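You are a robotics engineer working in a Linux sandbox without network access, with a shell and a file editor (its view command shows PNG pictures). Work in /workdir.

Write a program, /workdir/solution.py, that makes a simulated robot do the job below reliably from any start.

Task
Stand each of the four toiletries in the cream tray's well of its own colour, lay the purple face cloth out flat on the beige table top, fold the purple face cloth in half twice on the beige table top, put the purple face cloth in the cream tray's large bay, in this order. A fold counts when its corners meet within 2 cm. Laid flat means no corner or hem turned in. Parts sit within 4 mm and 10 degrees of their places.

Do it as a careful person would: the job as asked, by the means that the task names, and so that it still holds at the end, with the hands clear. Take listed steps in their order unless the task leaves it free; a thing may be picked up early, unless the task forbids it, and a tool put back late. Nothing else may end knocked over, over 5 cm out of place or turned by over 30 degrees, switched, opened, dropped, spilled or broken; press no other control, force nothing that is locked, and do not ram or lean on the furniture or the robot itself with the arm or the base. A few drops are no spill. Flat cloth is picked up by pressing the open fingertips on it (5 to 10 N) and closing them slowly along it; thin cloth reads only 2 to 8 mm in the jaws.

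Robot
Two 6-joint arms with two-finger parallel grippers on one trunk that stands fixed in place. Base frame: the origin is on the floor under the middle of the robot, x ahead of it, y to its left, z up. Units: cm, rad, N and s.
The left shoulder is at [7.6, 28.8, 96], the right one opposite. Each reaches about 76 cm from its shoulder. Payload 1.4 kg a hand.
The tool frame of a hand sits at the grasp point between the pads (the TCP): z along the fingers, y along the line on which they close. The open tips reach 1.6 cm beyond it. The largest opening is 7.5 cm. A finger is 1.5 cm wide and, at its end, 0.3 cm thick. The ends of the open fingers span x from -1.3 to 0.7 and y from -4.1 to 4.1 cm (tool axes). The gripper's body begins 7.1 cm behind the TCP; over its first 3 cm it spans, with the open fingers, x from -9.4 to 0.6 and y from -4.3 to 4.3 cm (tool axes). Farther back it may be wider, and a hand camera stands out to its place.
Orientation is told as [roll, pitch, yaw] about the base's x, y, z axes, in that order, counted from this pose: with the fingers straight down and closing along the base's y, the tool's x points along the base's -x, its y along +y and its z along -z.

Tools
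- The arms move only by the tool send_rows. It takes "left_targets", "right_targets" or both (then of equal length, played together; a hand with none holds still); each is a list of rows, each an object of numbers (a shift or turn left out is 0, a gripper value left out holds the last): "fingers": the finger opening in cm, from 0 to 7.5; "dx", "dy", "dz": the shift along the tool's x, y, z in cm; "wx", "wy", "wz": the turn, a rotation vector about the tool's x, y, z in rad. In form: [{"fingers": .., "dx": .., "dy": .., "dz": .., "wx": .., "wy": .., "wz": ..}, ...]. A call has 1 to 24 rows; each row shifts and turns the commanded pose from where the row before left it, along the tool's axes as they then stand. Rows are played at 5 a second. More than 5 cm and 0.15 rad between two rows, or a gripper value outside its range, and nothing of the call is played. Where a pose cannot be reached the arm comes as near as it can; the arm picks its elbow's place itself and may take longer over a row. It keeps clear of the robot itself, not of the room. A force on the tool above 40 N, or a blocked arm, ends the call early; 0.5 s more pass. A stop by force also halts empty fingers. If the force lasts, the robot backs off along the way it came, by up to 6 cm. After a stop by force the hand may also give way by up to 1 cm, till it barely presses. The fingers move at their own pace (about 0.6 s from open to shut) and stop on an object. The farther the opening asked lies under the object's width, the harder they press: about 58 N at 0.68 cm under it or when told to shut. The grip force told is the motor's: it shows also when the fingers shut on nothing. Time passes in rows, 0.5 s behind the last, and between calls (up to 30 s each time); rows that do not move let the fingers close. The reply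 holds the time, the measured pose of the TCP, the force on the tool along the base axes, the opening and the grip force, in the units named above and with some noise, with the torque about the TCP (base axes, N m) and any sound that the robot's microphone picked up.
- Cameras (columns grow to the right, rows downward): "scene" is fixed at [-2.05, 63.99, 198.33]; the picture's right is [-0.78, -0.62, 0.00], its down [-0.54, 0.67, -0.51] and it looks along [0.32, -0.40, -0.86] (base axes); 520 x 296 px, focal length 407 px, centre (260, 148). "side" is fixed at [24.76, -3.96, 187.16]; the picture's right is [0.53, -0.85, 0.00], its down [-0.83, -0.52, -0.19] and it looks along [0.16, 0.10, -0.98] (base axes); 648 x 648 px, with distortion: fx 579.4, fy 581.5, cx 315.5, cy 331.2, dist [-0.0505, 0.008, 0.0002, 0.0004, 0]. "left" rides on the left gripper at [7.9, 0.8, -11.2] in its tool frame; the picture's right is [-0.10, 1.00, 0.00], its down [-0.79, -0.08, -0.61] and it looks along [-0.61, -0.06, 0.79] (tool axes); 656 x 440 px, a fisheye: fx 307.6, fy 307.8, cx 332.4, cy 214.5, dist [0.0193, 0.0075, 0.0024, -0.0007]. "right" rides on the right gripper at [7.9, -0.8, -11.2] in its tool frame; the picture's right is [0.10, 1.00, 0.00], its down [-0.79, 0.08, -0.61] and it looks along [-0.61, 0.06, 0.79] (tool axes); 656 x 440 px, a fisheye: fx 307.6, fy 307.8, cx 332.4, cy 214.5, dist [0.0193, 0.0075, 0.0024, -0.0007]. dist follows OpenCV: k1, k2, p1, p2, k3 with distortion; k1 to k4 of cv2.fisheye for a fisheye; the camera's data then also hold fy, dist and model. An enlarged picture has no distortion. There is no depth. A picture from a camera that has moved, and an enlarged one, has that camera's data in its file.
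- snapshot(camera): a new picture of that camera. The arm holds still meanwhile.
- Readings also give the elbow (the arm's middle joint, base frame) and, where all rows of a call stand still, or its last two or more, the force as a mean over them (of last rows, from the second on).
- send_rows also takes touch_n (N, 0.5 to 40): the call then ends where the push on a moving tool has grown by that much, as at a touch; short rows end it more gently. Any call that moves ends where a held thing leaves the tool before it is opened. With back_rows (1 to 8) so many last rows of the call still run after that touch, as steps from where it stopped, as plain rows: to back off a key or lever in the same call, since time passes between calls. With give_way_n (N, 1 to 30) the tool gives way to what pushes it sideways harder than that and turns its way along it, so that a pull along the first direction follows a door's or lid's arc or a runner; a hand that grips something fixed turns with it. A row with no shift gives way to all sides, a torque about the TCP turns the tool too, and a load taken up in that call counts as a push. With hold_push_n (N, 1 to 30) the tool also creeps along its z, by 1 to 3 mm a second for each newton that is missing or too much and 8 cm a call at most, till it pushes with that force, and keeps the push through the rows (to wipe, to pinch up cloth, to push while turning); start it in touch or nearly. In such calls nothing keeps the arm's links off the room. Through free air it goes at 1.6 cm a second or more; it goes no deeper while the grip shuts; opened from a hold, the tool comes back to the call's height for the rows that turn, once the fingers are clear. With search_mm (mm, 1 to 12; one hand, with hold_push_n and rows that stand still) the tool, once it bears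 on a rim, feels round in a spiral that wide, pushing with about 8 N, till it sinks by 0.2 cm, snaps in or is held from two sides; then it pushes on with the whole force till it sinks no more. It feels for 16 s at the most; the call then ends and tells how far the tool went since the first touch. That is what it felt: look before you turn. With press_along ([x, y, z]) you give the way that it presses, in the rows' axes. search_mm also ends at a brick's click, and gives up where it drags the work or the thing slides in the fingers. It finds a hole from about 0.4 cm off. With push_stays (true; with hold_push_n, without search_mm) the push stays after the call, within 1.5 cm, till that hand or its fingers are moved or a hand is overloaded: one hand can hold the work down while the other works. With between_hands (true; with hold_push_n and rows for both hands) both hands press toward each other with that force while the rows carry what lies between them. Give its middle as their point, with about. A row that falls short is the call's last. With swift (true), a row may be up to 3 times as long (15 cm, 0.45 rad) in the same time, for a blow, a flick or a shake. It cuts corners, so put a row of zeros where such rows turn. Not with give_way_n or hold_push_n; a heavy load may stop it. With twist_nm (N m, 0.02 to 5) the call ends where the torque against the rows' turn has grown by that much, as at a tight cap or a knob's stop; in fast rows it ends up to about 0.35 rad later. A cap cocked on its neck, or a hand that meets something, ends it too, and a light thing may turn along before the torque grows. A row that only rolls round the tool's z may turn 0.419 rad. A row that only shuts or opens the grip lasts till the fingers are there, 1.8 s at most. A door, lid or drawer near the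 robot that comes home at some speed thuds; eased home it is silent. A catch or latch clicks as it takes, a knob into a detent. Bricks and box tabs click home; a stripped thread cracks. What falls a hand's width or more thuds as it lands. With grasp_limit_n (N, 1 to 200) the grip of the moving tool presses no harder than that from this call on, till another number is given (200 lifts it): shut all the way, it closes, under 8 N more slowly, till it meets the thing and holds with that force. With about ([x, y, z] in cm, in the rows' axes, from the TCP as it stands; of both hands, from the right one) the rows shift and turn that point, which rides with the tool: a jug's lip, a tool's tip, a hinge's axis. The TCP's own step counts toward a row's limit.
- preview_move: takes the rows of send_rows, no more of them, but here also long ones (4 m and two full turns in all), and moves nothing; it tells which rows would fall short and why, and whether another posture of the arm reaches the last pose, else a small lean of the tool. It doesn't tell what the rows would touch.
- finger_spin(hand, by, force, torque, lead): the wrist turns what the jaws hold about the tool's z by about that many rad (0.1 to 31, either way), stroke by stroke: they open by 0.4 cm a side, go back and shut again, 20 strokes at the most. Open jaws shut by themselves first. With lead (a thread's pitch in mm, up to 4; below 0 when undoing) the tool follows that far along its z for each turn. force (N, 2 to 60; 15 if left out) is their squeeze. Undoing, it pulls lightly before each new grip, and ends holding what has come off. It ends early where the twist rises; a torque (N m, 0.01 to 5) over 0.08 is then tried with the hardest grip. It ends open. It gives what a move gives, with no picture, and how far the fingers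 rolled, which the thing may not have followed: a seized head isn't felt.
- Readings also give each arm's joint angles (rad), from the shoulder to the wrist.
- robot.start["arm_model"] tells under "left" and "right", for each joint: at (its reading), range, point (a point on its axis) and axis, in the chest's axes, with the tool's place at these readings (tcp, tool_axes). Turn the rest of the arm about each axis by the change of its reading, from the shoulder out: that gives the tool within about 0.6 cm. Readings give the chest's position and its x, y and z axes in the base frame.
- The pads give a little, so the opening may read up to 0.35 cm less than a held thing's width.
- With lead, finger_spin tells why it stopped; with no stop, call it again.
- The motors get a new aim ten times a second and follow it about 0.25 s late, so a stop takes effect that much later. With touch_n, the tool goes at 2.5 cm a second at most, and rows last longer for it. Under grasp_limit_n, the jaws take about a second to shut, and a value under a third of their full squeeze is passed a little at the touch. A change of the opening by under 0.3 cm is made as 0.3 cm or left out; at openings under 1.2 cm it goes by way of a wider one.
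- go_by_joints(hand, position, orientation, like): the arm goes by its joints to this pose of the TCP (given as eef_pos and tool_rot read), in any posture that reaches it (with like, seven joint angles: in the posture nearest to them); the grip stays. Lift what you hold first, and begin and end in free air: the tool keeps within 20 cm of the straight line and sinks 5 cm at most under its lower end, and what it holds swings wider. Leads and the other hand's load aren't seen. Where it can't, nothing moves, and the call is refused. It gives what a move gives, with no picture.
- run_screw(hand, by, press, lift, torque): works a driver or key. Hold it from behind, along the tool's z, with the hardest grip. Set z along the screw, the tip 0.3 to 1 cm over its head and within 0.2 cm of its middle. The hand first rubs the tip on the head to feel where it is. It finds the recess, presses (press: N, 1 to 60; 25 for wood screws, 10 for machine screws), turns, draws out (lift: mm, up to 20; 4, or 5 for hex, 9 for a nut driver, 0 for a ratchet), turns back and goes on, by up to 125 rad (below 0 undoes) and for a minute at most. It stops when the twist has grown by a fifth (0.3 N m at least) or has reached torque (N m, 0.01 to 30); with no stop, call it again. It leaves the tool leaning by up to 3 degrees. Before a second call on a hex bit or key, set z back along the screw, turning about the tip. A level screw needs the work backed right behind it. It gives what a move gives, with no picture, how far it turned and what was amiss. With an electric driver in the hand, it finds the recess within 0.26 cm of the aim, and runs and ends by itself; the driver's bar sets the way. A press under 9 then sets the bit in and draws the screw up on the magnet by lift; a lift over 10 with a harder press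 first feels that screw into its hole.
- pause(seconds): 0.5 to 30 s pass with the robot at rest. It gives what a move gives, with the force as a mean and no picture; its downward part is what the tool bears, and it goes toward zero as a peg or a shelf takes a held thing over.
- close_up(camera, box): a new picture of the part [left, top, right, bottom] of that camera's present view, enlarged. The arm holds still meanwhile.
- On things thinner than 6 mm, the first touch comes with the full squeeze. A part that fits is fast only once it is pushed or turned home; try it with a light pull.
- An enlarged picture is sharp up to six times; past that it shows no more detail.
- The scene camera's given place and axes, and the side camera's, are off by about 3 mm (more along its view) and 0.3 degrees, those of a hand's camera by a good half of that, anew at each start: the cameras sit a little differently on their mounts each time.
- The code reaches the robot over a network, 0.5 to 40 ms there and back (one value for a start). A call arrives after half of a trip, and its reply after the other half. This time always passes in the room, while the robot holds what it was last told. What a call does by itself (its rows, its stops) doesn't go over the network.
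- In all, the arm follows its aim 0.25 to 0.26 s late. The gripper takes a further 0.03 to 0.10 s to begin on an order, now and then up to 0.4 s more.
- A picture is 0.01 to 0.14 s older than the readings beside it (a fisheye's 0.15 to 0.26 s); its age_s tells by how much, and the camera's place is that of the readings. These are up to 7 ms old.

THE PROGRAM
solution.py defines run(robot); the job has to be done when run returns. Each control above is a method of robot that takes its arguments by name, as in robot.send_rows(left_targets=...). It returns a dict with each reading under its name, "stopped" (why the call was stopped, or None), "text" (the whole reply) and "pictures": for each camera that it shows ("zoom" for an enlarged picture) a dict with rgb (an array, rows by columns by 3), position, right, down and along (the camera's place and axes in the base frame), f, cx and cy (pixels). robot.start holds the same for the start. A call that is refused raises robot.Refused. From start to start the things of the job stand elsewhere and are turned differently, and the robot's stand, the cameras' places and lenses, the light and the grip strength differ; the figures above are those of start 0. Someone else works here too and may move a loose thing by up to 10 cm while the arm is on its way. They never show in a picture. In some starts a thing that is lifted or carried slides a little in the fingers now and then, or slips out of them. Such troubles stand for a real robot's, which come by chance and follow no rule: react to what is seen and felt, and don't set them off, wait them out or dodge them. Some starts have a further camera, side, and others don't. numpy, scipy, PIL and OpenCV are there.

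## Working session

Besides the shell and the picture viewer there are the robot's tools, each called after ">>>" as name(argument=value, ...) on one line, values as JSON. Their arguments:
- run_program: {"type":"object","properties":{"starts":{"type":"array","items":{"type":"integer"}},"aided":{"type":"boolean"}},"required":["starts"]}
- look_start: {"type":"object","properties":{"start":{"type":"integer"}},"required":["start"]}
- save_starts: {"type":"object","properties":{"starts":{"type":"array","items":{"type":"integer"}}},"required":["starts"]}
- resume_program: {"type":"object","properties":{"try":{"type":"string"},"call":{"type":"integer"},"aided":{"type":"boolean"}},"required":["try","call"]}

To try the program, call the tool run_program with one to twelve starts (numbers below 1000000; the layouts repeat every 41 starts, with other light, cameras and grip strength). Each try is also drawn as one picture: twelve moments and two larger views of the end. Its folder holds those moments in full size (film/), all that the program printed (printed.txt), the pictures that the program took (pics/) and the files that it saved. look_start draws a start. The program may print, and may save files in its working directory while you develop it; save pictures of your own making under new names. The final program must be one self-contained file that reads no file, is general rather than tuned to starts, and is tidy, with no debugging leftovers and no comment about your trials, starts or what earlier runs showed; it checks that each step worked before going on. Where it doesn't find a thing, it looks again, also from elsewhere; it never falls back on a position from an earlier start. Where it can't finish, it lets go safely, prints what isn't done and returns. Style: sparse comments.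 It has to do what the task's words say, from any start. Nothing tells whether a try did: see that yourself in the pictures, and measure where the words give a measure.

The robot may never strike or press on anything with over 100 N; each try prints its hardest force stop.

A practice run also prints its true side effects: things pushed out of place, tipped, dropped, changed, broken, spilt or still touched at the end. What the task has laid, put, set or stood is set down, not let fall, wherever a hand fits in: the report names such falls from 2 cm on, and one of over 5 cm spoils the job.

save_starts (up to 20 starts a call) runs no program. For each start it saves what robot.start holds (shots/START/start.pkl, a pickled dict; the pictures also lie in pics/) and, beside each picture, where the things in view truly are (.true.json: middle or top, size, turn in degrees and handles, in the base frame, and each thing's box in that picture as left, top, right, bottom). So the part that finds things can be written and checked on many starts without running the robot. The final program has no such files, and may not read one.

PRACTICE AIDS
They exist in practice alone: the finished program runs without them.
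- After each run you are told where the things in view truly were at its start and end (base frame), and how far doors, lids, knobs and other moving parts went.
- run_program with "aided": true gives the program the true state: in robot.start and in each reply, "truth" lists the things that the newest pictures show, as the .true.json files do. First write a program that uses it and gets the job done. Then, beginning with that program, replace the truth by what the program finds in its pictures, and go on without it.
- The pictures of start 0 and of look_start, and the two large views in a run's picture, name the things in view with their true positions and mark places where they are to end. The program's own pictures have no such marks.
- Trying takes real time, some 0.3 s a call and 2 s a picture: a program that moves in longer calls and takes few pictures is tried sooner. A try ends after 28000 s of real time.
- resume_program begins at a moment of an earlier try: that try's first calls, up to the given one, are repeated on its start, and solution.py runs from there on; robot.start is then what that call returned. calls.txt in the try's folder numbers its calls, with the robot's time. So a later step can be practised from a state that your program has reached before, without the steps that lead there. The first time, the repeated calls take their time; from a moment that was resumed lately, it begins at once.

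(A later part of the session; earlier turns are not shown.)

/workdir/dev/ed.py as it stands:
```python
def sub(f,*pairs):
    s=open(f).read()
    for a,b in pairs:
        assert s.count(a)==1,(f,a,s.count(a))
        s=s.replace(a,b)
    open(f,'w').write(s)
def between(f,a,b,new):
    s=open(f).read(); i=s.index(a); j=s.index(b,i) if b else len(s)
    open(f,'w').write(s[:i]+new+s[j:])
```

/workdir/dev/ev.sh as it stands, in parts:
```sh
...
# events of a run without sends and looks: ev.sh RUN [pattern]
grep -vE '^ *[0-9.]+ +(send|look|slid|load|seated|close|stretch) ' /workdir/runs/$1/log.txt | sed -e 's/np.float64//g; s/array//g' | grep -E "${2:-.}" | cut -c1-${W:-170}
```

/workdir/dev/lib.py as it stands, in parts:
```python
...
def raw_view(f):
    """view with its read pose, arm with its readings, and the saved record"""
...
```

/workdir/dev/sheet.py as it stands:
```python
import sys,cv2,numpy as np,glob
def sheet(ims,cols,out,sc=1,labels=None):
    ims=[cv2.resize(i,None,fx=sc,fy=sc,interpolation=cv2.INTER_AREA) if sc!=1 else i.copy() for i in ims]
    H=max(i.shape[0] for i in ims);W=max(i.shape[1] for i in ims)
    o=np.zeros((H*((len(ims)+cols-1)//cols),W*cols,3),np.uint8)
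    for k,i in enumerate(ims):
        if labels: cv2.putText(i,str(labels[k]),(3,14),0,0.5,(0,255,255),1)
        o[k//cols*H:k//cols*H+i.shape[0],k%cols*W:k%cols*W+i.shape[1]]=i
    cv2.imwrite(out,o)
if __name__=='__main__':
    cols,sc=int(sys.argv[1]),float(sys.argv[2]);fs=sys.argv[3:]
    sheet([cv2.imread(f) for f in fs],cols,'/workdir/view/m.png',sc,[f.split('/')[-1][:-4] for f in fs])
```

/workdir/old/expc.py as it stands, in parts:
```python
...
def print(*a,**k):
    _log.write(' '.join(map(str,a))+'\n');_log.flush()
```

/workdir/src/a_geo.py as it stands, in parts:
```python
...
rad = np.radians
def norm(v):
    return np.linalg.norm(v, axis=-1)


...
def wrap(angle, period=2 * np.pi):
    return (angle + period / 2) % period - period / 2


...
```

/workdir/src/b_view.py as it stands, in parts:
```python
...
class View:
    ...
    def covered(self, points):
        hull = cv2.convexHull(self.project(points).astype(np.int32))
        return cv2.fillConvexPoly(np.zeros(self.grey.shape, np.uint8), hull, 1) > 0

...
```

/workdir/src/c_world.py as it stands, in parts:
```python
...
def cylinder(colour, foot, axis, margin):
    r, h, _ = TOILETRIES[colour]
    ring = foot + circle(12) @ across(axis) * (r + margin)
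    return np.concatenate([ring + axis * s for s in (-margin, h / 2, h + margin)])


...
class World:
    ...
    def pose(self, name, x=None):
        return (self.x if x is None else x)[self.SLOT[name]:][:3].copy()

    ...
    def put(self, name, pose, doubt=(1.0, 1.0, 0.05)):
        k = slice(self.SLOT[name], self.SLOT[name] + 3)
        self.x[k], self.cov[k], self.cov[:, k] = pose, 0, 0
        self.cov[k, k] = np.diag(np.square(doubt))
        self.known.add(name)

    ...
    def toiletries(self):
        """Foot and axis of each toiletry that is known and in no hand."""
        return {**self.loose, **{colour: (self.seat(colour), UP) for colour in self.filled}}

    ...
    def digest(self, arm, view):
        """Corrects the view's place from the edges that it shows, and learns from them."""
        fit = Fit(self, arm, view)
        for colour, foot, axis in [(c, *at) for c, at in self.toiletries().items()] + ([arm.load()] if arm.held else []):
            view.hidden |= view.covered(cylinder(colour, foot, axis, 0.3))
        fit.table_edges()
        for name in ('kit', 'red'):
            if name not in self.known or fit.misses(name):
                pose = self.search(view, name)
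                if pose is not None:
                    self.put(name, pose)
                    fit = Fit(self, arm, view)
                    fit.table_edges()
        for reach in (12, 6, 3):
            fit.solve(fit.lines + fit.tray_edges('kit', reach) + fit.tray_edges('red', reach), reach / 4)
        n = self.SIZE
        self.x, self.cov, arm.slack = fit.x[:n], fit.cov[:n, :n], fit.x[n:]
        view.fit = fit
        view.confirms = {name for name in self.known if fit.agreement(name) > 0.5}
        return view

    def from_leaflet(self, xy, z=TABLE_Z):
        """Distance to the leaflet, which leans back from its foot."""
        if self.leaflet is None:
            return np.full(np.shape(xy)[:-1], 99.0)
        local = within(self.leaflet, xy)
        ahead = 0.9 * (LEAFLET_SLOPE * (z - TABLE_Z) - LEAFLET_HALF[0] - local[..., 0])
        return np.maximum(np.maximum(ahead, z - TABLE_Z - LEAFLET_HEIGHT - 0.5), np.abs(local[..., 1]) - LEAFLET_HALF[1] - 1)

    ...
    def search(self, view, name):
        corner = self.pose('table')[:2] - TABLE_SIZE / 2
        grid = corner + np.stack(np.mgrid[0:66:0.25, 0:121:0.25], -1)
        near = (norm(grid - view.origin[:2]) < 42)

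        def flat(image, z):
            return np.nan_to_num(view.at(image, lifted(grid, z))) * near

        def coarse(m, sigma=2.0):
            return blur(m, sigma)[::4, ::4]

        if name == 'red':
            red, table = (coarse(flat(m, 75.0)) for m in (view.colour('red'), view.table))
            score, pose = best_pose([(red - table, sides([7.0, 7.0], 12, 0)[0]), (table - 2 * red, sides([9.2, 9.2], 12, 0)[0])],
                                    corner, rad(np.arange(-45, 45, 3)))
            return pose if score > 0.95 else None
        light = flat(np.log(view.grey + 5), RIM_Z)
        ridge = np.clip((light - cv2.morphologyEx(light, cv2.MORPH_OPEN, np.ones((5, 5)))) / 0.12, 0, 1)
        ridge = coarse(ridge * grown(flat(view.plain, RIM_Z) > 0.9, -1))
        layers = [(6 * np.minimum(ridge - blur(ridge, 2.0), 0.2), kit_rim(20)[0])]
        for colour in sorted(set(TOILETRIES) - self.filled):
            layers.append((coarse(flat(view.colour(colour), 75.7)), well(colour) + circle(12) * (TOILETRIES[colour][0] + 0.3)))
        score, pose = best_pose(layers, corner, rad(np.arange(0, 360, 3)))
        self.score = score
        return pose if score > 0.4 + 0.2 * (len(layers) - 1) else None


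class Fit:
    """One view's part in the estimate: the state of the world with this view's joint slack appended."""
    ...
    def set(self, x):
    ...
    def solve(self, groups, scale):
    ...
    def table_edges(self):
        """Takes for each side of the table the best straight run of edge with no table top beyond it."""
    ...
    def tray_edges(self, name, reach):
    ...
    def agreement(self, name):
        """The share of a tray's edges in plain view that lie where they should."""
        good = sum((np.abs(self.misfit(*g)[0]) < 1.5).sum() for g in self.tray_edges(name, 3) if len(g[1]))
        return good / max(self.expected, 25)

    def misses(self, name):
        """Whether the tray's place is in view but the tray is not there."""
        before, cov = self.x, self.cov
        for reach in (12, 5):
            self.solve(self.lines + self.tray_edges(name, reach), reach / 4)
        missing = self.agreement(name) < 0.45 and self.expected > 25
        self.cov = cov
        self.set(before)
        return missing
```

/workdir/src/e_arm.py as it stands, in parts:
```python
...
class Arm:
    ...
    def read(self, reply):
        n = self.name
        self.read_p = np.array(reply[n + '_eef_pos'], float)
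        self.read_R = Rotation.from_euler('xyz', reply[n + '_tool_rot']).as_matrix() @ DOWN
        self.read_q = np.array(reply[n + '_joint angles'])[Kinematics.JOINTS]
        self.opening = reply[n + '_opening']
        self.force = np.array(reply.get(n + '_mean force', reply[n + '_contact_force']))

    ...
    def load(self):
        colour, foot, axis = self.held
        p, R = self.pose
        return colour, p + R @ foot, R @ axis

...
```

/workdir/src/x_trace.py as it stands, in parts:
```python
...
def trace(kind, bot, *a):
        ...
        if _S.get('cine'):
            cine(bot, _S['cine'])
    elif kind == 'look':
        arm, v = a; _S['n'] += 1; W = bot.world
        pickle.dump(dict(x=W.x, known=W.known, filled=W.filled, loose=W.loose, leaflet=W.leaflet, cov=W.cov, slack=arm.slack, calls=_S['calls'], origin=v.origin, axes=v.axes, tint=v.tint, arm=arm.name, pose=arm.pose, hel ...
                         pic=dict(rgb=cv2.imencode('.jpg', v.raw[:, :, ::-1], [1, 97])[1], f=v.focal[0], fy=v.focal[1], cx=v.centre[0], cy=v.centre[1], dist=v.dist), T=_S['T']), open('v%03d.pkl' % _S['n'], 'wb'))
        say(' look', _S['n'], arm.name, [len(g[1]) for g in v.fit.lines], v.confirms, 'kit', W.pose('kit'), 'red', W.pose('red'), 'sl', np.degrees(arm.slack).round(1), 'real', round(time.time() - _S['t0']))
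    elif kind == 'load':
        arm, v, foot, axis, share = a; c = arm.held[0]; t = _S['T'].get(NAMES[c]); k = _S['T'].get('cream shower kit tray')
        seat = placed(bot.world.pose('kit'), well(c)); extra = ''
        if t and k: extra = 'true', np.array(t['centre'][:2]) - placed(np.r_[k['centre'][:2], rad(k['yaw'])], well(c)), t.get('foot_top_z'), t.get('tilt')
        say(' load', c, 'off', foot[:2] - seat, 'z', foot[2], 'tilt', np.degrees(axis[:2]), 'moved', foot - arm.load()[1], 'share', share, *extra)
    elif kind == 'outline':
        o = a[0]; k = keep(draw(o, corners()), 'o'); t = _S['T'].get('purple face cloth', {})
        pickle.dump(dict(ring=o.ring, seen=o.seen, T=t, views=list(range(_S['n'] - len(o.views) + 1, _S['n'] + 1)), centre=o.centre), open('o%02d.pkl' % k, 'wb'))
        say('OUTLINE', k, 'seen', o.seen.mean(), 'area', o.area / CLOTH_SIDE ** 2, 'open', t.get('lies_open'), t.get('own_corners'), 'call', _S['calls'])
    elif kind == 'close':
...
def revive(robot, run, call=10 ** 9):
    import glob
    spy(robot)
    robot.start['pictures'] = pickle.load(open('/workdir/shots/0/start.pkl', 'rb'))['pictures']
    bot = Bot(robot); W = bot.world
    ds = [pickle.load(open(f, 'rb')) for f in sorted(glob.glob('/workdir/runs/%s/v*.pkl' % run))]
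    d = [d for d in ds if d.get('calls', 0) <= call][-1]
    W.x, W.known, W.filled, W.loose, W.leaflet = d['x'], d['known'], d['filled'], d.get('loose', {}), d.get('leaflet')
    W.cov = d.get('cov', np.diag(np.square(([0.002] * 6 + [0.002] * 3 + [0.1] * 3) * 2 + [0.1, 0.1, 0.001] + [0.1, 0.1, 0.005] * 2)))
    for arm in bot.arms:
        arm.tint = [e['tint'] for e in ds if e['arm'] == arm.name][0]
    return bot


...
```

```bash
cd /workdir; grep -E " look|carry|TROUBLE| load" runs/068_start166/log.txt | sed -e 's/np.float64//g; s/array//g' | awk '$1>120 && $1<260' | cut -c1-170 | head -50; echo; grep -E " look|carry|TROUBLE| load" runs/068_start188/log.txt | sed -e 's/np.float64//g; s/array//g' | awk '$1<210' | cut -c1-170 | head -50; cat dev/vs.py
```

```text
120.5  look 23 left [] {'kit'} kit [42.35 33.88  0.27] red [ 32.03 -16.03   0.35] sl [-0.2  0.1 -0.  -0.  -0.1  0.2] real 284
126.4  look 24 left [42] {'kit'} kit [42.33 33.85  0.27] red [ 32.03 -16.03   0.35] sl [-0.2  0.  -0.   0.  -0.2  0.1] real 299
126.4 carry 92 blue left [48.94 47.63 74.4 ] [0. 0. 1.] 35.0
131.9  look 25 left [42] {'red'} kit [42.31 33.86  0.27] red [ 31.98 -15.95   0.34] sl [ 0.1  0.1 -0.  -0.1  0.3 -0.4] real 310
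146.1  look 26 left [48] {'kit'} kit [42.29 33.85  0.27] red [ 31.97 -15.93   0.34] sl [ 0.   0.1  0.  -0.  -0.1  0.1] real 342
146.1  load blue off [0.47 0.33] z 79.99 tilt [ 4.16 -0.82] moved [-0.31 -0.08  0.13] share [0.94 0.71 0.22 0.  ] true [0.77 0.14] [80.0, 91.1] 2
151.0  look 27 left [] set() kit [42.22 33.86  0.27] red [ 31.96 -15.92   0.34] sl [ 0.2 -0.  -0.1 -0.1 -0.1  0.1] real 356
154.9  look 28 left [] {'kit'} kit [42.17 33.86  0.27] red [ 31.95 -15.92   0.34] sl [ 0.1 -0.  -0.1 -0.1 -0.   0.1] real 367
156.0  look 29 left [] set() kit [60.79 41.39  0.27] red [ 31.96 -15.93   0.34] sl [-0.1 -0.   0.   0.   0.   0. ] real 371
156.0 TROUBLE 112 the blue one does not go into its well 
163.6  look 30 left [44] {'red'} kit [60.85 42.25  0.28] red [ 31.93 -16.04   0.35] sl [-0.   0.1 -0.   0.   0.2  0. ] real 393
163.6  load blue off [-31.72 -49.48] z 76.8 tilt [-5.41  2.25] moved [ 0.22 -0.15  0.06] share [0.65 1.   0.5  0.  ] true [-13.53 -40.86] [76.7, 87.8] 2
170.1  look 31 left [51, 37] {'red'} kit [60.84 42.36  0.28] red [ 31.95 -16.     0.35] sl [ 0.   0.  -0.   0.   0.3 -0.1] real 406
170.1 carry 121 blue left [67.3 56.2 74.4] [0. 0. 1.] 55.0
172.8  look 32 left [] {'red'} kit [60.83 42.37  0.28] red [ 31.95 -16.02   0.35] sl [-0.1  0.  -0.   0.   0.1 -0. ] real 413
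187.8  look 33 left [] set() kit [60.78 42.35  0.28] red [ 31.96 -16.02   0.35] sl [-0.  -0.1 -0.1 -0.  -0.   0. ] real 446
187.8  load blue off [-0.   -0.74] z 79.32 tilt [0.44 0.13] moved [ 0.08 -0.2   0.08] share [0.92 1.   0.   0.  ] true [18.37  7.44] [79.1, 90.2] 2
191.6  look 34 left [44] set() kit [66.39 26.23  1.32] red [ 31.96 -16.01   0.35] sl [-0.  -0.  -0.  -0.1 -0.2  0.2] real 458
194.3  look 35 left [] set() kit [73.24 30.39  0.15] red [ 31.96 -16.01   0.35] sl [-0.1 -0.1 -0.1 -0.1 -0.   0. ] real 467
194.3  load blue off [-23.19  -4.46] z 79.97 tilt [-1.74 -0.05] moved [0.11 0.03 0.01] share [0.75 0.71 0.   0.  ] true [ 8.97 -8.86] [79.8, 90.9] 2
194.3 TROUBLE 134 the blue one does not go into its well 
201.8  look 36 left [] {'red'} kit [73.2  29.96  0.16] red [ 31.97 -15.99   0.35] sl [-0.2  0.   0.1  0.1  0.1  0.1] real 488
201.8  load blue off [-45.87 -36.04] z 76.03 tilt [-1.01 -1.83] moved [-0.01  0.11 -0.03] share [0.75 1.   0.   0.  ] true [-13.43 -41.06] [76.0, 87.2] 4
208.1  look 37 left [] {'red'} kit [73.13 29.54  0.13] red [ 31.99 -15.98   0.35] sl [-0.2 -0.   0.1  0.1  0.1  0.1] real 505
208.1 carry 143 blue right [41. 12. 74.] [0. 0. 1.] 25.0
219.7  look 38 right [48] set() kit [73.2  29.46  0.14] red [ 31.97 -16.     0.35] sl [ 0.3  0.1  0.1  0.1 -0.2 -0. ] real 525
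225.5  look 39 right [49] set() kit [73.18 29.4   0.14] red [ 31.99 -16.01   0.35] sl [ 0.4 -0.2 -0.1 -0.  -0.   0. ] real 538
225.5  load blue off [-41.28 -30.14] z 76.83 tilt [1.78 0.93] moved [-0.06  0.05  0.09] share [0.8  1.   0.67 0.  ] true [ -8.53 -35.96] [76.9, 87.9] 2
232.1  look 40 right [42] set() kit [57.02  6.75  1.59] red [ 31.96 -16.01   0.35] sl [ 0.2  0.1  0.1  0.  -0.2 -0.1] real 554
232.1 carry 157 blue left [45.24 16.48 74.4 ] [0. 0. 1.] 10.0
244.5  look 41 left [42, 40] set() kit [56.84  6.26  1.59] red [ 31.97 -15.99   0.35] sl [-0.1 -0.1  0.1  0.1  0.2 -0.2] real 571
251.4  look 42 left [38] {'red'} kit [65.26 25.67  3.38] red [ 31.95 -16.02   0.35] sl [-0.   0.  -0.1 -0.1  0.1 -0. ] real 583
251.4  load blue off [-10.16   2.85] z 80.41 tilt [ 0.82 -0.22] moved [ 0.07 -0.14  0.  ] share [0.67 1.   1.   0.  ] true [ -0.93 -32.96] [80.5, 91.4] 1
254.5  look 43 left [29, 28, 28] set() kit [67.81 16.98  6.1 ] red [ 31.94 -16.02   0.35] sl [ 0. -0. -0. -0. -0. -0.] real 591
254.5 TROUBLE 167 the blue one does not go into its well 

  4.7  look 1 left [37] {'kit'} kit [43.05 50.23  3.1 ] red [0. 0. 0.] sl [ 0. -0. -0.  0.  0.  0.] real 10
  4.7  look 2 right [36] {'red'} kit [43.06 50.16  3.1 ] red [ 31.21 -13.66   0.25] sl [ 0.  0.  0. -0. -0.  0.] real 15
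  7.7  look 3 left [40, 21] {'kit'} kit [42.93 50.24  3.11] red [ 31.21 -13.69   0.25] sl [ 0.  -0.1 -0.1  0.   0.1  0. ] real 21
  7.7  look 4 right [43] {'red'} kit [42.93 50.14  3.11] red [ 30.72 -14.02   0.25] sl [-0.   0.  -0.  -0.   0.1 -0. ] real 23
 10.7  look 5 left [43, 15] {'kit'} kit [42.86 50.2   3.12] red [ 30.74 -14.11   0.25] sl [ 0.2 -0.1 -0.1  0.1 -0.   0. ] real 30
 10.7  look 6 right [33] {'red'} kit [42.86 50.2   3.12] red [ 30.29 -14.16   0.25] sl [ 0.   0.1  0.1  0.   0.1 -0.1] real 33
 15.0  look 7 left [] {'kit'} kit [42.91 50.21  3.12] red [ 30.29 -14.15   0.25] sl [-0.1 -0.1 -0.   0.   0.   0. ] real 40
 15.0  look 8 right [47, 42] {'red'} kit [42.94 50.1   3.12] red [ 29.97 -14.27   0.24] sl [ 0.1  0.1  0.  -0.  -0.1  0. ] real 43
 15.0 carry 13 pink left [33.04 54.18 74.4 ] [0. 0. 1.] 10.0
 29.3  look 9 left [] {'red'} kit [42.89 50.03  3.12] red [ 29.9  -14.39   0.25] sl [-0.2  0.2  0.2  0.1  0.1 -0. ] real 68
 48.6  look 10 left [] {'kit'} kit [42.82 50.05  3.12] red [ 29.88 -14.36   0.25] sl [ 0.2 -0.1 -0.1  0.1  0.1  0.1] real 107
 48.6  load pink off [3.07 0.93] z 82.09 tilt [ 6.42 -2.78] moved [ 0.01 -0.09 -0.01] share [0.75 0.79 1.   0.  ] true [3.23 0.78] [81.7, 87.4] 7
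 53.6  look 11 left [] {'kit'} kit [42.82 50.1   3.12] red [ 29.88 -14.35   0.25] sl [ 0.2 -0.1  0.   0.1  0.1  0. ] real 118
 57.5  look 12 left [] {'kit'} kit [42.82 50.13  3.12] red [ 29.88 -14.34   0.25] sl [ 0.2 -0.1 -0.   0.1  0.1  0. ] real 127
 63.5  look 13 left [25] {'kit'} kit [42.84 50.06  3.12] red [ 29.88 -14.31   0.25] sl [-0.1 -0.  -0.   0.1 -0.  -0. ] real 139
 63.5 carry 44 green left [33.1  61.82 74.4 ] [0. 0. 1.] 20.0
 71.3  look 14 left [16] {'red'} kit [42.81 50.03  3.12] red [ 29.86 -14.37   0.24] sl [ 0.   0.2  0.1  0.   0.2 -0.2] real 152
 91.2  look 15 left [53] {'kit'} kit [42.82 49.98  3.12] red [ 29.82 -14.35   0.24] sl [-0.   0.  -0.   0.  -0.3  0. ] real 193
 91.2  load green off [0.54 0.74] z 79.53 tilt [2.48 2.53] moved [ 0.11  0.1  -0.09] share [0.5  1.   0.56 0.  ] true [0.3  0.38] [79.9, 87.3] 1
 96.1  look 16 left [20] set() kit [50.68 79.64  4.77] red [ 29.82 -14.35   0.24] sl [ 0.   0.   0.   0.  -0.1  0. ] real 207
 98.9  look 17 left [44] set() kit [34.34 79.14  0.95] red [ 29.81 -14.34   0.24] sl [-0.1 -0.  -0.  -0.1 -0.2  0.2] real 216
 98.9  load green off [ -9.27 -10.75] z 80.08 tilt [-0.24  1.22] moved [ 0.11  0.03 -0.1 ] share [0.56 1.   0.78 0.  ] true [6.7  7.58] [80.4, 88.0] 4
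 98.9 TROUBLE 62 the green one does not go into its well 
109.7  look 18 left [] {'red'} kit [34.32 79.14  0.95] red [ 29.82 -14.35   0.24] sl [-0.1  0.2  0.1  0.1  0.2 -0. ] real 242
109.7  load green off [-14.55 -74.11] z 76.46 tilt [-0.21 -0.09] moved [-0.03  0.02  0.01] share [0.7  1.   0.56 0.  ] true [  1.4  -55.12] [76.8, 84.5] 4
115.9  look 19 left [24] {'red'} kit [34.3  79.14  0.95] red [ 29.82 -14.38   0.24] sl [-0.1  0.1  0.1  0.   0.2 -0. ] real 257
115.9 carry 71 orange left [36.98 89.52 74.4 ] [0. 0. 1.] 55.0
123.0  look 20 left [] {'red'} kit [34.28 79.14  0.95] red [ 29.82 -14.4    0.24] sl [-0.1  0.1  0.1  0.   0.1 -0. ] real 272
145.0  look 21 left [44] set() kit [34.25 78.9   0.95] red [ 29.81 -14.38   0.24] sl [-0.1 -0.  -0.  -0.   0.   0.2] real 321
145.0  load orange off [0.19 0.11] z 79.07 tilt [-1.44 -7.24] moved [-0.07  0.19  0.26] share [0.83 0.93 0.   0.  ] true [ 4.67 42.77] [78.9, 88.9] 2
149.1  look 22 left [47, 31] set() kit [45.29 81.61  3.12] red [ 29.81 -14.38   0.24] sl [-0.2 -0.1 -0.1 -0.  -0.1  0.2] real 332
152.1  look 23 left [42] set() kit [50.42 81.97  2.51] red [ 29.8  -14.38   0.24] sl [-0.1 -0.  -0.1 -0.1 -0.1  0.2] real 341
152.1  load orange off [-4.66 -6.39] z 79.98 tilt [-0.37  0.37] moved [-0.03 -0.01  0.03] share [0.83 1.   0.   0.  ] true [ 2.77 32.37] [79.5, 90.0] 8
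154.7  look 24 left [37] set() kit [50.42 81.98  2.51] red [ 29.8  -14.38   0.24] sl [-0.2 -0.1 -0.1 -0.1 -0.   0.1] real 348
154.7  load orange off [0.16 0.36] z 79.57 tilt [-0.1   0.22] moved [-0.01 -0.03  0.04] share [0.83 1.   0.   0.  ] true [ 7.67 39.17] [79.1, 89.5] 8
158.4  look 25 left [42, 16] set() kit [57.42 81.34  3.12] red [ 29.79 -14.38   0.24] sl [-0.  -0.1 -0.1 -0.1 -0.1  0.1] real 358
161.6  look 26 left [39] set() kit [61.13 75.55  1.79] red [ 29.83 -14.4    0.24] sl [-0.3  0.  -0.  -0.   0.2 -0. ] real 368
161.6  load orange off [-8.1  -6.45] z 79.87 tilt [0.31 0.51] moved [-0.1  -0.16  0.08] share [0.8 1.  0.  0. ] true [15.17 31.87] [79.4, 89.9] 7
161.6 TROUBLE 90 the orange one does not go into its well 
171.5  look 27 left [] set() kit [61.13 75.55  1.79] red [ 29.84 -14.4    0.24] sl [ 0.  0.  0.  0. -0. -0.] real 392
171.5  load orange off [-20.41 -65.81] z 76.25 tilt [ 1.53 -1.76] moved [-0.05 -0.    0.  ] share [0.62 1.   0.   0.  ] true [  2.67 -27.93] [75.8, 86.2] 8
177.7  look 28 left [] set() kit [61.12 75.54  1.79] red [ 29.84 -14.41   0.24] sl [-0.   0.   0.   0.   0.1 -0.1] real 406
177.7 carry 99 blue left [47.64 82.75 74.4 ] [0. 0. 1.] 55.0
183.9  look 29 left [41] set() kit [61.08 75.53  1.79] red [ 29.83 -14.42   0.24] sl [ 0.1  0.1  0.1  0.   0.  -0.2] real 420
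204.9  look 30 left [36] set() kit [61.38 75.63  1.75] red [ 29.85 -14.43   0.24] sl [-0.3 -0.  -0.  -0.   0.1  0.1] real 466
204.9  load blue off [-1.11 -0.52] z 78.55 tilt [-2.93 -4.25] moved [0.12 0.25 0.18] share [0.85 1.   0.   0.  ] true [14.7  43.87] [78.5, 89.4] 1
209.0  look 31 left [41] set() kit [51.54 64.78 -0.01] red [ 29.85 -14.43   0.24] sl [-0.1 -0.1 -0.1 -0.  -0.   0.1] real 478
209.0 TROUBLE 110 the blue one does not go into its well 
# vs.py RUN SCALE COLS n n n : logged views as one sheet
exec(open('/workdir/dev/lib.py').read())
run,sc,cols=sys.argv[1],float(sys.argv[2]),int(sys.argv[3]);ims=[]
for n in sys.argv[4:]:
    d=pickle.load(open('/workdir/runs/%s/v%03d.pkl'%(run,int(n)),'rb'));im=cv2.imdecode(d['pic']['rgb'],1)[:,:,::-1].copy();cv2.putText(im,n,(5,40),0,1.3,(255,255,0),3);ims.append(im)
show(ims,cols,sc)
```

```bash
cd /workdir; export OMP_NUM_THREADS=1; python3 dev/vs.py 068_start166 0.6 3 27 28 29; cp view/m.png view/m1.png; python3 dev/vs.py 068_start188 0.6 3 15 16 17; python3 -c "
import cv2,numpy as np
a=cv2.imread('view/m1.png');b=cv2.imread('view/m.png');cv2.imwrite('view/m.png',np.vstack([a,b]))"; cat dev/lib.py
```

```text
import sys,glob,pickle,time
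sys.path[:0]=['/workdir/dev']
from sheet import sheet
for _f in sorted(glob.glob('/workdir/src/[a-w]_*.py')): exec(compile(open(_f).read(),_f,'exec'))
np.set_printoptions(suppress=True,linewidth=220,precision=2)


def load_view(f):
    d=pickle.load(open(f,'rb'));p=dict(d['pic']);p['rgb']=cv2.imdecode(p['rgb'],1)[:,:,::-1].copy()
    p['position']=d['origin'];p['right'],p['down'],p['along']=d['axes'].T
    v=View(p,d['tint']);W=World([60,25]);W.x=d['x'];W.known=d['known'];W.filled=d['filled'];W.loose=d.get('loose') or {c:(f,UP) for c,f in d.get('standing',{}).items() if c not in d['filled']};W.leaflet=d.get('leaflet')
    return v,W,d
def show(imgs,cols=3,scale=1.0,name='m'):
    imgs=[cv2.resize(np.clip(i,0,255).astype(np.uint8),None,fx=scale,fy=scale,interpolation=cv2.INTER_AREA) for i in imgs]
    h=max(i.shape[0] for i in imgs);w=max(i.shape[1] for i in imgs);rows=-(-len(imgs)//cols);o=np.zeros((rows*h,cols*w,3),np.uint8)
    for k,i in enumerate(imgs):o[k//cols*h:k//cols*h+i.shape[0],k%cols*w:k%cols*w+i.shape[1]]=i if i.ndim==3 else i[...,None]
    cv2.imwrite('/workdir/view/%s.png'%name,o[:,:,::-1])
def draw(o,C=None,size=300,half=24,marks=()):
    g=np.stack(np.meshgrid(np.linspace(half,-half,size),np.linspace(half,-half,size)),-1)[...,::-1]+o.centre
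    im=np.zeros((size,size,3))
    for v in o.views[::-1]:
        s=v.at(v.raw,lifted(g,74.3));ok=np.isfinite(s[...,0])&((v.at(v.hidden,lifted(g,74.3))<.5)|(im.sum(2)==0));im[ok]=s[ok]
    im=im.astype(np.uint8).copy();px=lambda p:tuple(((half-(np.array(p)[:2]-o.centre))[::-1]*size/2/half).astype(int).tolist())
    for p,s in zip(o.ring[::3],o.seen[::3]):im[min(max(px(p)[1],0),size-1),min(max(px(p)[0],0),size-1)]=(0,255,0) if s else (255,0,0)
    for c in o.corners:cv2.circle(im,px(c.at),3,(0,255,255),1);cv2.putText(im,'%.0f'%(10*c.squareness),px(c.at-3*c.inward),0,.4,(0,0,0),1)
    if C is not None:
        for i,p in enumerate(C):cv2.circle(im,px(p),2,(255,255,0),-1);cv2.putText(im,str(i),px(np.array(p[:2])+[.5,-.7]),0,.35,(255,255,0),1)
    for p in marks:cv2.drawMarker(im,px(p),(255,0,0),1,8,1)
    return im


def raw_view(f):
    """view with its read pose, arm with its readings, and the saved record"""
    import re,os
    v,W,d=load_view(f);run=os.path.dirname(f);n=int(f[-7:-4])
    line=[l for l in open(run+'/log.txt') if ' look %d '%n in l][0];sl=np.radians(np.array(re.search(r'sl \[(.*?)\]',line).group(1).split(),float))
    start=pickle.load(open('/workdir/shots/%d/start.pkl'%(int(run.split('start')[1])%41),'rb'));arm=Arm(d['arm'],start,W);k=W.SLOT[d['arm']];x=W.x
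    arm.slack=sl;p,R=d['pose'];arm.read_p,arm.read_R=p,R
    for _ in range(3):
        arm.read_q=arm.kin.inverse(arm.read_p,arm.read_R)[0];s,r=arm.error(arm.read_q,x[k:k+6],sl);arm.read_p,arm.read_R=p-s,r.T@R
    v.read_origin=arm.read_p+arm.read_R@(R.T@(v.origin-p)-x[k+9:k+12]);v.read_axes=arm.read_R@turn(x[k+6:k+9]).T@R.T@v.axes
    arm.held=d['held'];return v,arm,W,d
```

View /workdir/view/m.png

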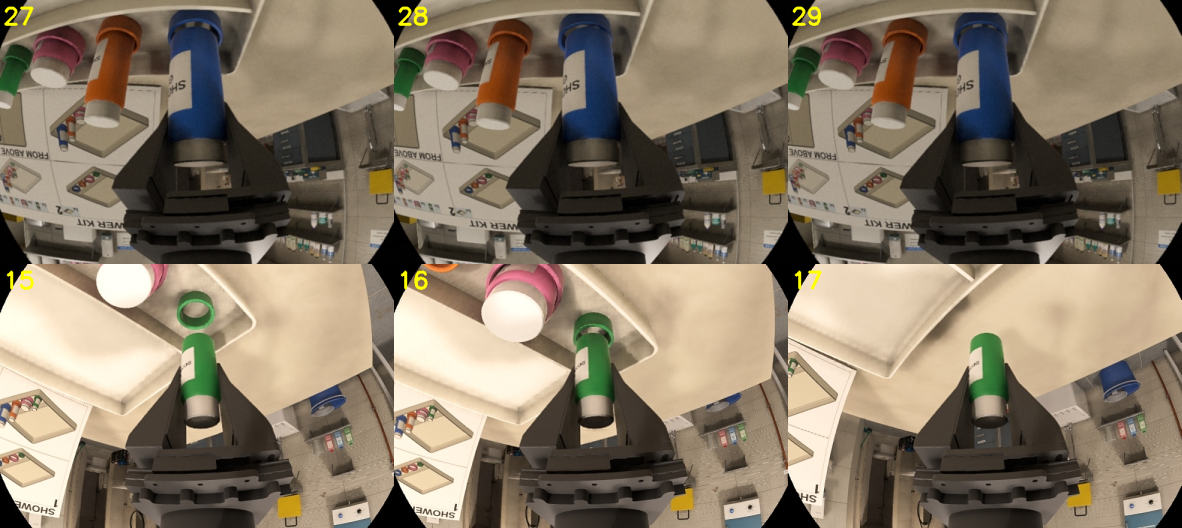

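```bash
cd /workdir; export OMP_NUM_THREADS=1; cat > dev/t2.py <<'EOF'
exec(open('/workdir/dev/lib.py').read())
import copy
def trace(*a):pass
def tryit(W,arm,v,name,pose):
    W2=copy.deepcopy(W);W2.put(name,pose);arm.world=W2
    f=Fit(W2,arm,v);f.table_edges()
    for reach in (12,6,3):f.solve(f.lines+f.tray_edges(name,reach),reach/4)
    a=f.agreement(name);arm.world=W
    return round(a,2),int(f.expected),W2.pose(name,f.x)
for run in sys.argv[1:]:
    fs=sorted(glob.glob('/workdir/runs/%s/v*.pkl'%run))
    for f in fs[:44]:
        v,arm,W,d=raw_view(f)
        if arm.name!='left':continue
        k=d['T']['cream shower kit tray'];true=np.r_[k['centre'][:2],rad(k['yaw'])]
        W.cov=d['cov'];W.known=set(W.known)|{'kit'}
        if norm(W.pose('kit')[:2]-true[:2])>2:W.put('kit',true,(.2,.2,.01))
        if norm(v.origin[:2]-true[:2])>40:continue
        for colour,foot,axis in [(c,*at) for c,at in W.toiletries().items()]+([arm.load()] if arm.held else []):
            v.hidden|=v.covered(cylinder(colour,foot,axis,0.3))
        fit=Fit(W,arm,v);fit.table_edges();m=fit.misses('kit');a=fit.agreement('kit');e=fit.expected
        p=W.search(v,'kit');out=''
        if p is not None:
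            a2,e2,q=tryit(W,arm,v,'kit',p);err=norm(q[:2]-true[:2])+10*abs(wrap(q[2]-true[2]))
            out='%s a%.2f e%d err%.1f'%('OK   ' if err<2 else 'FALSE',a2,e2,err)
        print(run[9:],f[-7:-4],'held' if arm.held else '    ',len(W.filled),'miss' if m else '    ','a%.2f e%d'%(a,e),'score%.2f'%W.score,out,flush=True)
EOF
(python3 dev/t2.py 068_start166 068_start171 068_start177 068_start193 > view/t2a.txt 2>&1 &); python3 dev/t2.py 068_start188 068_start169 068_start181 068_start197 > view/t2b.txt 2>&1; sleep 15; cat view/t2a.txt view/t2b.txt | grep -E "FALSE|miss|Error" | cut -c1-100; echo; cat view/t2a.txt view/t2b.txt | grep OK | awk '{print $(NF-2)}' | sort | uniq -c | tr '\n' ' '; wc -l view/t2?.txt
```

```text
166 019      2      a0.00 e0 score0.94 FALSE a0.00 e40 err69.2
166 026 held 3      a0.64 e28 score1.11 FALSE a0.02 e60 err24.2
166 027 held 3      a0.06 e32 score1.12 FALSE a0.02 e46 err22.1
166 028 held 3      a0.36 e23 score1.18 FALSE a0.24 e42 err19.5
166 029 held 3      a0.20 e24 score1.14 FALSE a0.27 e45 err19.6
166 030 held 3      a0.72 e20 score1.12 FALSE a0.10 e52 err60.0
166 031      3      a0.44 e13 score0.76 FALSE a0.02 e53 err50.4
166 032      3      a0.00 e9 score1.07 FALSE a0.10 e29 err47.8
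166 033 held 3      a0.00 e0 score1.05 FALSE a0.00 e31 err53.9
166 034 held 3      a0.45 e33 score1.10 FALSE a0.11 e47 err34.9
166 035 held 3      a0.00 e2 score1.06 FALSE a0.14 e42 err32.3
166 036 held 3      a0.04 e19 score1.11 FALSE a0.02 e59 err55.3
166 037      3      a0.00 e11 score1.15 FALSE a0.04 e11 err57.9
166 042 held 3      a0.56 e32 score1.03 FALSE a0.26 e47 err56.3
166 043 held 3      a0.44 e15 score0.99 FALSE a0.12 e68 err35.1
171 019      2      a0.00 e0 score1.05 FALSE a0.12 e60 err70.9
171 021 held 2      a0.70 e61 score1.17 FALSE a0.15 e65 err17.5
171 024      3      a0.61 e44 score0.61 FALSE a0.41 e68 err31.4
171 032 held 3      a0.69 e64 score1.09 FALSE a0.16 e49 err60.5
171 033 held 3      a0.53 e51 score1.03 FALSE a0.06 e36 err11.8
171 034 held 3      a0.65 e43 score1.01 FALSE a0.07 e45 err24.8
177 034      3      a0.88 e23 score0.76 FALSE a0.06 e54 err45.0
177 035 held 3      a0.26 e34 score1.14 FALSE a0.35 e26 err71.6
177 036 held 3      a0.64 e24 score1.14 FALSE a0.14 e50 err39.8
177 037 held 3      a0.69 e29 score1.13 FALSE a0.11 e46 err39.8
193 040 held 1      a0.81 e67 score1.12 FALSE a0.07 e68 err50.4
193 041 held 1      a0.46 e50 score1.01 FALSE a0.47 e43 err7.8
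193 042 held 1      a0.02 e46 score1.05 FALSE a0.55 e42 err7.8
193 043 held 1      a0.61 e56 score1.01 FALSE a0.13 e55 err48.9
188 015 held 1      a0.68 e63 score1.27 FALSE a0.05 e73 err53.9
188 016 held 1      a0.12 e43 score1.01 FALSE a0.25 e36 err46.8
188 017 held 1      a0.52 e25 score1.21 FALSE a0.03 e74 err53.0
188 018 held 1      a0.00 e0 score1.48 FALSE a0.00 e14 err70.0
188 019      1      a0.00 e0 score1.23 FALSE a0.05 e56 err83.4
188 022 held 1      a0.43 e30 score1.19 FALSE a0.24 e75 err31.6
188 023 held 1      a0.24 e11 score1.02 FALSE a0.02 e56 err38.9
188 025 held 1      a0.56 e23 score1.12 FALSE a0.10 e79 err49.3
188 026 held 1      a0.12 e5 score1.02 FALSE a0.07 e94 err44.8
188 027 held 1      a0.04 e23 score1.36 FALSE a0.03 e79 err57.3
188 028      1      a0.04 e20 score1.61 FALSE a0.02 e64 err64.2
188 031 held 1      a0.00 e16 score1.14 FALSE a0.16 e75 err50.3
188 032 held 1      a0.00 e0 score1.65 FALSE a0.00 e42 err56.0
188 033      1      a0.00 e0 score1.01 FALSE a0.00 e34 err95.6
188 035 held 1      a0.20 e14 score1.45 FALSE a0.00 e45 err49.3
188 041 held 1      a0.32 e14 score1.42 FALSE a0.00 e55 err48.4
169 019      2      a0.00 e0 score1.07 FALSE a0.04 e27 err77.9
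169 028      3      a0.04 e21 score0.66 FALSE a0.02 e56 err46.3
169 029 held 3      a0.63 e49 score1.11 FALSE a0.21 e29 err64.4
169 030 held 3      a0.29 e42 score1.09 FALSE a0.03 e36 err57.4
169 031 held 3      a0.62 e45 score1.09 FALSE a0.47 e34 err8.5
181 021 held 2      a0.90 e68 score1.46 FALSE a0.29 e49 err44.7
181 022 held 2      a0.73 e41 score1.10 FALSE a0.04 e56 err32.3
181 025 held 3      a0.76 e50 score1.10 FALSE a0.42 e31 err75.2
181 026 held 3      a0.79 e42 score1.08 FALSE a0.16 e38 err68.3
197 014 held 1      a0.31 e51 score1.03 FALSE a0.08 e116 err40.2
197 023 held 2      a0.74 e61 score1.16 FALSE a0.33 e49 err37.1
197 032 held 3      a0.77 e56 score1.03 FALSE a0.05 e43 err47.7
197 033 held 3      a0.78 e41 score0.96 FALSE a0.19 e26 err6.2
197 034 held 3      a0.78 e36 score0.96 FALSE a0.22 e27 err5.8

      1 a0.66       1 a0.69       1 a0.70       1 a0.72       2 a0.73       3 a0.74       6 a0.75       5 a0.76       1 a0.77       3 a0.78       4 a0.79       6 a0.80       5 a0.81       7 a0.82       7 a0.83       2 a0.84       6 a0.85       8 a0.86       5 a0.87       5 a0.88       7 a0.89       3 a0.90       3 a0.91       1 a0.92       2 a0.93       1 a0.94       4 a0.95       1 a0.96       3 a0.97       1 a0.98       3 a0.99   120 view/t2a.txt
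  112 view/t2b.txt
  232 total
```

```bash
cd /workdir; export OMP_NUM_THREADS=1; cp -r src old/src_ctx15; python3 - <<'EOF'
exec(open('dev/ed.py').read())
sub('src/c_world.py',
("""                pose = self.search(view, name)
                if pose is not None:
                    self.put(name, pose)
                    fit = Fit(self, arm, view)
                    fit.table_edges()
""","""                fit = self.relocate(fit, name)
"""),
("""    def from_leaflet(self""","""    def relocate(self, fit, name):
        \"\"\"Puts a tray where the view shows it, if its edges bear that out. Gives the fit to go on with.\"\"\"
        pose, before = self.search(fit.view, name), (self.x.copy(), self.cov.copy(), set(self.known))
        if pose is None:
            return fit
        self.put(name, pose)
        trial = Fit(self, fit.arm, fit.view)
        trial.table_edges()
        if trial.best_agreement(name, (12, 6, 3)) > 0.6:
            return trial
        self.x, self.cov, self.known = before
        fit.set(fit.x)
        return fit

    def from_leaflet(self"""),
("coarse(flat(view.colour(colour), 75.7))","coarse(flat(view.colour(colour) & ~view.hidden, 75.7))"),
("""    def misses(self, name):
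        \"\"\"Whether the tray's place is in view but the tray is not there.\"\"\"
        before, cov = self.x, self.cov
        for reach in (12, 5):
            self.solve(self.lines + self.tray_edges(name, reach), reach / 4)
        missing = self.agreement(name) < 0.45 and self.expected > 25
        self.cov = cov
        self.set(before)
        return missing""","""    def best_agreement(self, name, reaches):
        \"\"\"The agreement that the estimate could be brought to; it is left as it was.\"\"\"
        before, cov = self.x, self.cov
        for reach in reaches:
            self.solve(self.lines + self.tray_edges(name, reach), reach / 4)
        agreement, self.cov = self.agreement(name), cov
        self.set(before)
        return agreement

    def misses(self, name):
        \"\"\"Whether the tray's place is in view but the tray is not there.\"\"\"
        return self.best_agreement(name, (12, 5)) < 0.45 and self.expected > 25"""),
("        self.score = score\n",""))
EOF
cat > dev/t2.py <<'EOF'
exec(open('/workdir/dev/lib.py').read())
def trace(*a):pass
for run in sys.argv[1:]:
    out=[]
    for f in sorted(glob.glob('/workdir/runs/%s/v*.pkl'%run))[:8]:
        v,arm,W,d=raw_view(f);W.cov=d['cov'];name='kit' if arm.name=='left' else 'red'
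        old=W.pose(name);W.put(name,old+[5,5,.2]);fit=Fit(W,arm,v);fit.table_edges()
        f2=W.relocate(fit,name)
        out.append('%s%s'%(name[0],'%.2f/%.0f'%(f2.best_agreement(name,(12,6,3)),norm(W.pose(name)[:2]-old[:2])) if f2 is not fit else '-'))
    print(run,*out,flush=True)
EOF
(python3 dev/t2.py 068_start16{4,6,9} 068_start17{1,3,7} > view/t2a.txt 2>&1 &); python3 dev/t2.py 068_start18{1,3,8} 068_start19{3,7} 068_start204; sleep 3; cat view/t2a.txt; cat dev/t1.py; cat dev/fake.py | head -70
```

```text
068_start181 k0.95/0 r- k0.96/0 r- k0.82/0 r- k0.99/0 r0.75/1
068_start183 k0.97/0 r0.93/1 k0.95/0 r0.73/1 k0.86/0 r0.73/1 k0.98/0 r0.66/0
068_start188 k0.97/1 r0.84/0 k0.99/0 r0.70/1 k0.97/0 r- k0.90/0 r0.67/0
068_start193 k0.95/0 r- k0.83/1 r- k0.86/1 r- k0.91/0 r-
068_start197 k0.76/1 r0.76/0 k0.87/0 r0.73/0 k0.87/0 r0.94/0 k0.89/0 r0.78/0
068_start204 k0.83/0 r- k0.84/0 r0.66/0 k0.94/0 r0.83/0 k0.88/0 r0.77/1
068_start164 k- r0.74/1 k0.98/0 r0.73/1 k0.97/0 r0.79/1 k0.97/0 r0.78/1
068_start166 k0.83/1 r- k0.89/1 r- k0.89/0 r- k0.89/0 r0.72/1
068_start169 k- r0.76/1 k0.75/0 r0.70/0 k0.86/1 r0.67/0 k0.89/0 r0.75/0
068_start171 k0.85/1 r- k0.87/1 r0.62/1 k0.87/1 r- k0.85/1 r0.69/0
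068_start173 k0.93/0 r- k0.94/1 r- k0.86/1 r- k0.94/0 r-
068_start177 k- r- k0.84/0 r0.70/0 k0.89/0 r0.82/0 k0.95/0 r0.72/0
exec(open('/workdir/dev/fakecloth.py').read().split("if __name__")[0])
rb,bot,l=fsetup(9);W=bot.world
d=pickle.load(open(sorted(glob.glob('/workdir/runs/068_start173/v*.pkl'))[-1],'rb'));print(d['x'][-9:],W.x[-9:],d['leaflet'],W.leaflet);W.x[-9:]=d['x'][-9:];W.leaflet=d['leaflet']
bot.park(bot.right);h=ClothHands(bot);a=bot.right
for c in ([61,-4],[58,-4],[55,-5],[60,-8]):
  cost,(p,R)=h.viewpoint(a,np.array(c,float),17);print(cost,p,np.degrees(facing(R)),a.room(p,R,3.5,elbow=.7),a.room(p,R,7.5,elbow=.7),a.route(p,R,7.5,4.6) is not None,a.gaps(a.joints(),7.5))
# kinematic stand-in: no pictures, world from a saved layout; for testing the planners
exec(open('/workdir/dev/lib.py').read())
def trace(*a):pass
LL=pickle.load(open('/workdir/dev/layouts.pkl','rb'))
N=dict(blue='shower gel bottle',orange='shampoo bottle',pink='hand cream jar',green='deodorant stick')
from cam0 import load as load_start
class Fake:
    class Refused(Exception):pass
    def __init__(s,k):
        s.start,s.T=load_start(k);s.r=dict(s.start);s.r['stopped']=None;s.A={n:Arm(n,s.start,World([60,25])) for n in('left','right')};s.t=0;s.n=0
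    def send_rows(s,**k):
        for n,a in s.A.items():
            rows=k.get(n+'_targets')
            if not rows:continue
            assert len(rows)<=24
            a.read(s.r);p,R=a.read_p,a.read_R
            for r in rows:
                d=np.array([r.get(x,0.) for x in('dx','dy','dz')]);w=np.array([r.get(x,0.) for x in('wx','wy','wz')]);assert norm(d)<=5 and norm(w)<=.15
                p=p+R@d;R=R@turn(w)
                if 'fingers' in r:s.r[n+'_opening']=r['fingers']
            q,m=a.kin.inverse(p,R);assert m>-.02,(n,p,m)
            s.r[n+'_eef_pos']=p;s.r[n+'_tool_rot']=Rotation.from_matrix(R@DOWN).as_euler('xyz');s.r[n+'_joint angles']=np.insert(q,2,0);L=len(rows)
        s.t+=L*.2+.5;s.n+=1;return s.r
def setup(k):
    rb=Fake(k);bot=Bot(rb);W=bot.world;l=LL[k%41];W.put('table',[*l['table'][:2],0]);W.put('kit',[*l['tray'][:2],rad(l['tray'][2])]);W.put('red',[*l['red'][:2],rad(l['red'][2])])
    W.leaflet=np.r_[l['leaf'][:2],rad(l['leaf'][2])];red=W.pose('red')
    for c,o in zip(('blue','orange','pink','green'),((4,4),(-4,4),(-4,-4),(4,-4))): W.loose[c]=lifted(placed(red,o),74.4),UP
    play=bot.play
    def unpressed(*a,**k):k['press']=False;return play(*a,**k)
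    bot.play=unpressed
    return rb,bot,l
class V:confirms={'kit','red'}
if __name__=='__main__':
  for k in map(int,sys.argv[1:]) if sys.argv[1:] else range(41):
    rb,bot,l=setup(k);W=bot.world;job=Toiletries(bot);job.note=lambda v:None;bot.look=lambda a:V;job.measure=lambda *a:None;job.has_slid=lambda *a:False;t0=time.time()
    C=np.array(l['cloth'])[:,:2];job.cloth=np.array([a+(b-a)*t for a in C for b in C for t in(0,.25,.5)])
    find_toiletry=lambda v,c,w,f,r,ly:w.loose[c];is_seated=lambda *a:True;find_leaflet=lambda *a:W.leaflet
    g0=bot.grip
    def grip(arms,o,rest=1):
        g0(arms,o,rest)
        if rest==3: arms[0].opening=rb.r[arms[0].name+'_opening']=(o+.9)/CAP_SHARE-.1
    bot.grip=grip;out=[]
    def trace(kind,b,*a):
        if kind=='carry':out.append(a[0][0]+a[1][0].upper()+'%d'%a[4]+('' if norm(a[2]-W.seat(a[0]))<1 else str(a[2][:2].astype(int))))
        if kind=='trouble':out.append('TROUBLE '+str(a[0]))
    try:
        job.survey()
        for _ in range(10):
            if job.step():break
        bot.park(*bot.arms)
    except Trouble as e: out.append('TROUBLE '+str(e))
    print(k,' '.join(out),round(rb.t),rb.n,'%.0fs'%(time.time()-t0),flush=True)
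```

```bash
cd /workdir; export OMP_NUM_THREADS=1; cat > dev/t2.py <<'EOF'
exec(open('/workdir/dev/lib.py').read())
def trace(*a):pass
for run in sys.argv[1:]:
    out=[]
    for f in sorted(glob.glob('/workdir/runs/%s/v*.pkl'%run))[:8]:
        v,arm,W,d=raw_view(f);W.cov=d['cov'];name='kit' if arm.name=='left' else 'red'
        if name=='kit' and f[-5]!='1':continue
        old=W.pose(name);fit=Fit(W,arm,v);fit.table_edges();p=W.search(v,name)
        if p is None:out.append(name[0]+'None');continue
        W.put(name,p);f2=Fit(W,arm,v);f2.table_edges()
        out.append('%s%s'%(name[0],'%.2f/%.0f e%d'%(f2.best_agreement(name,(12,6,3)),norm(W.pose(name)[:2]-old[:2]),f2.expected)))
    print(run,*out,flush=True)
EOF
python3 dev/t2.py 068_start{164,169,177,181,193,173,166}; sed -i "s/split(\"if __name__\")\[0\]/rsplit(\"if __name__\",1)[0]/" dev/t1.py; python3 dev/t1.py; grep -B3 -A3 BOTTLES runs/068_start173/log.txt | cut -c1-200
```

```text
068_start164 kNone r0.74/1 e43 r0.73/1 e48 r0.79/1 e48 r0.78/1 e45
068_start169 kNone r0.76/1 e42 r0.70/0 e47 r0.67/0 e45 r0.75/0 e44
068_start177 kNone r0.58/1 e43 r0.70/0 e46 r0.82/0 e45 r0.72/0 e46
068_start181 k0.95/0 e173 r0.56/0 e23 r0.40/1 e47 r0.42/0 e48 r0.75/1 e40
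068_start193 k0.95/0 e182 r0.60/28 e24 r0.53/0 e34 r0.48/0 e33 r0.51/0 e39
068_start173 k0.93/0 e115 r0.40/0 e17 r0.51/0 e45 r0.29/0 e42 r0.55/0 e33
068_start166 k0.83/1 e120 r0.40/0 e42 r0.50/0 e46 r0.43/0 e47 r0.72/1 e40
[59.3  42.7   0.   43.84 62.74  4.8  32.61 -1.26  0.22] [59.5  43.    0.   44.1  62.8  -1.48 32.7  -1.05 -1.34] [77.51 41.82 -0.21] [78.   42.   -0.21]
0.4105566664745851 [ 50.02 -18.72 101.  ] 11.688339020668804 3.933920188402328 3.933920188402328 True 11.042012898245272
0.4105566664745851 [ 47.02 -18.72 101.  ] 11.688339020668804 3.932732940737014 3.932732940737014 True 11.042012898245272
0.4105566664745851 [ 44.02 -19.72 101.  ] 11.688339020668804 2.935908596375188 2.935908596375188 True 11.042012898245272
0.9699421808013786 [ 49.02 -16.72 101.  ] 11.688339020668804 5.934449134738759 5.934449134738759 True 11.042012898245272
194.0 seated 133 green [-0.02  0.07 -0.03] [0.29 0.   1.   0.92]
194.0 seated 133 orange [ 0.05  0.04 -0.04] [0.15 0.   1.   0.86]
194.0 seated 133 pink [ 0.14  0.09 -0.09] [0.04 0.   1.   1.  ]
194.0 BOTTLES 133 {'blue': ([-0.1, 0.1], 74.4), 'orange': ([-0.0, 0.0], 74.4), 'pink': ([0.1, 0.1], 74.4), 'green': ([0.0, 0.1], 74.4)}
194.0 TROUBLE 133 no free way for the right hand 
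194.0 TROUBLE 133 no free way for the right hand 
194.0 TROUBLE 133 no free way for the right hand 
```

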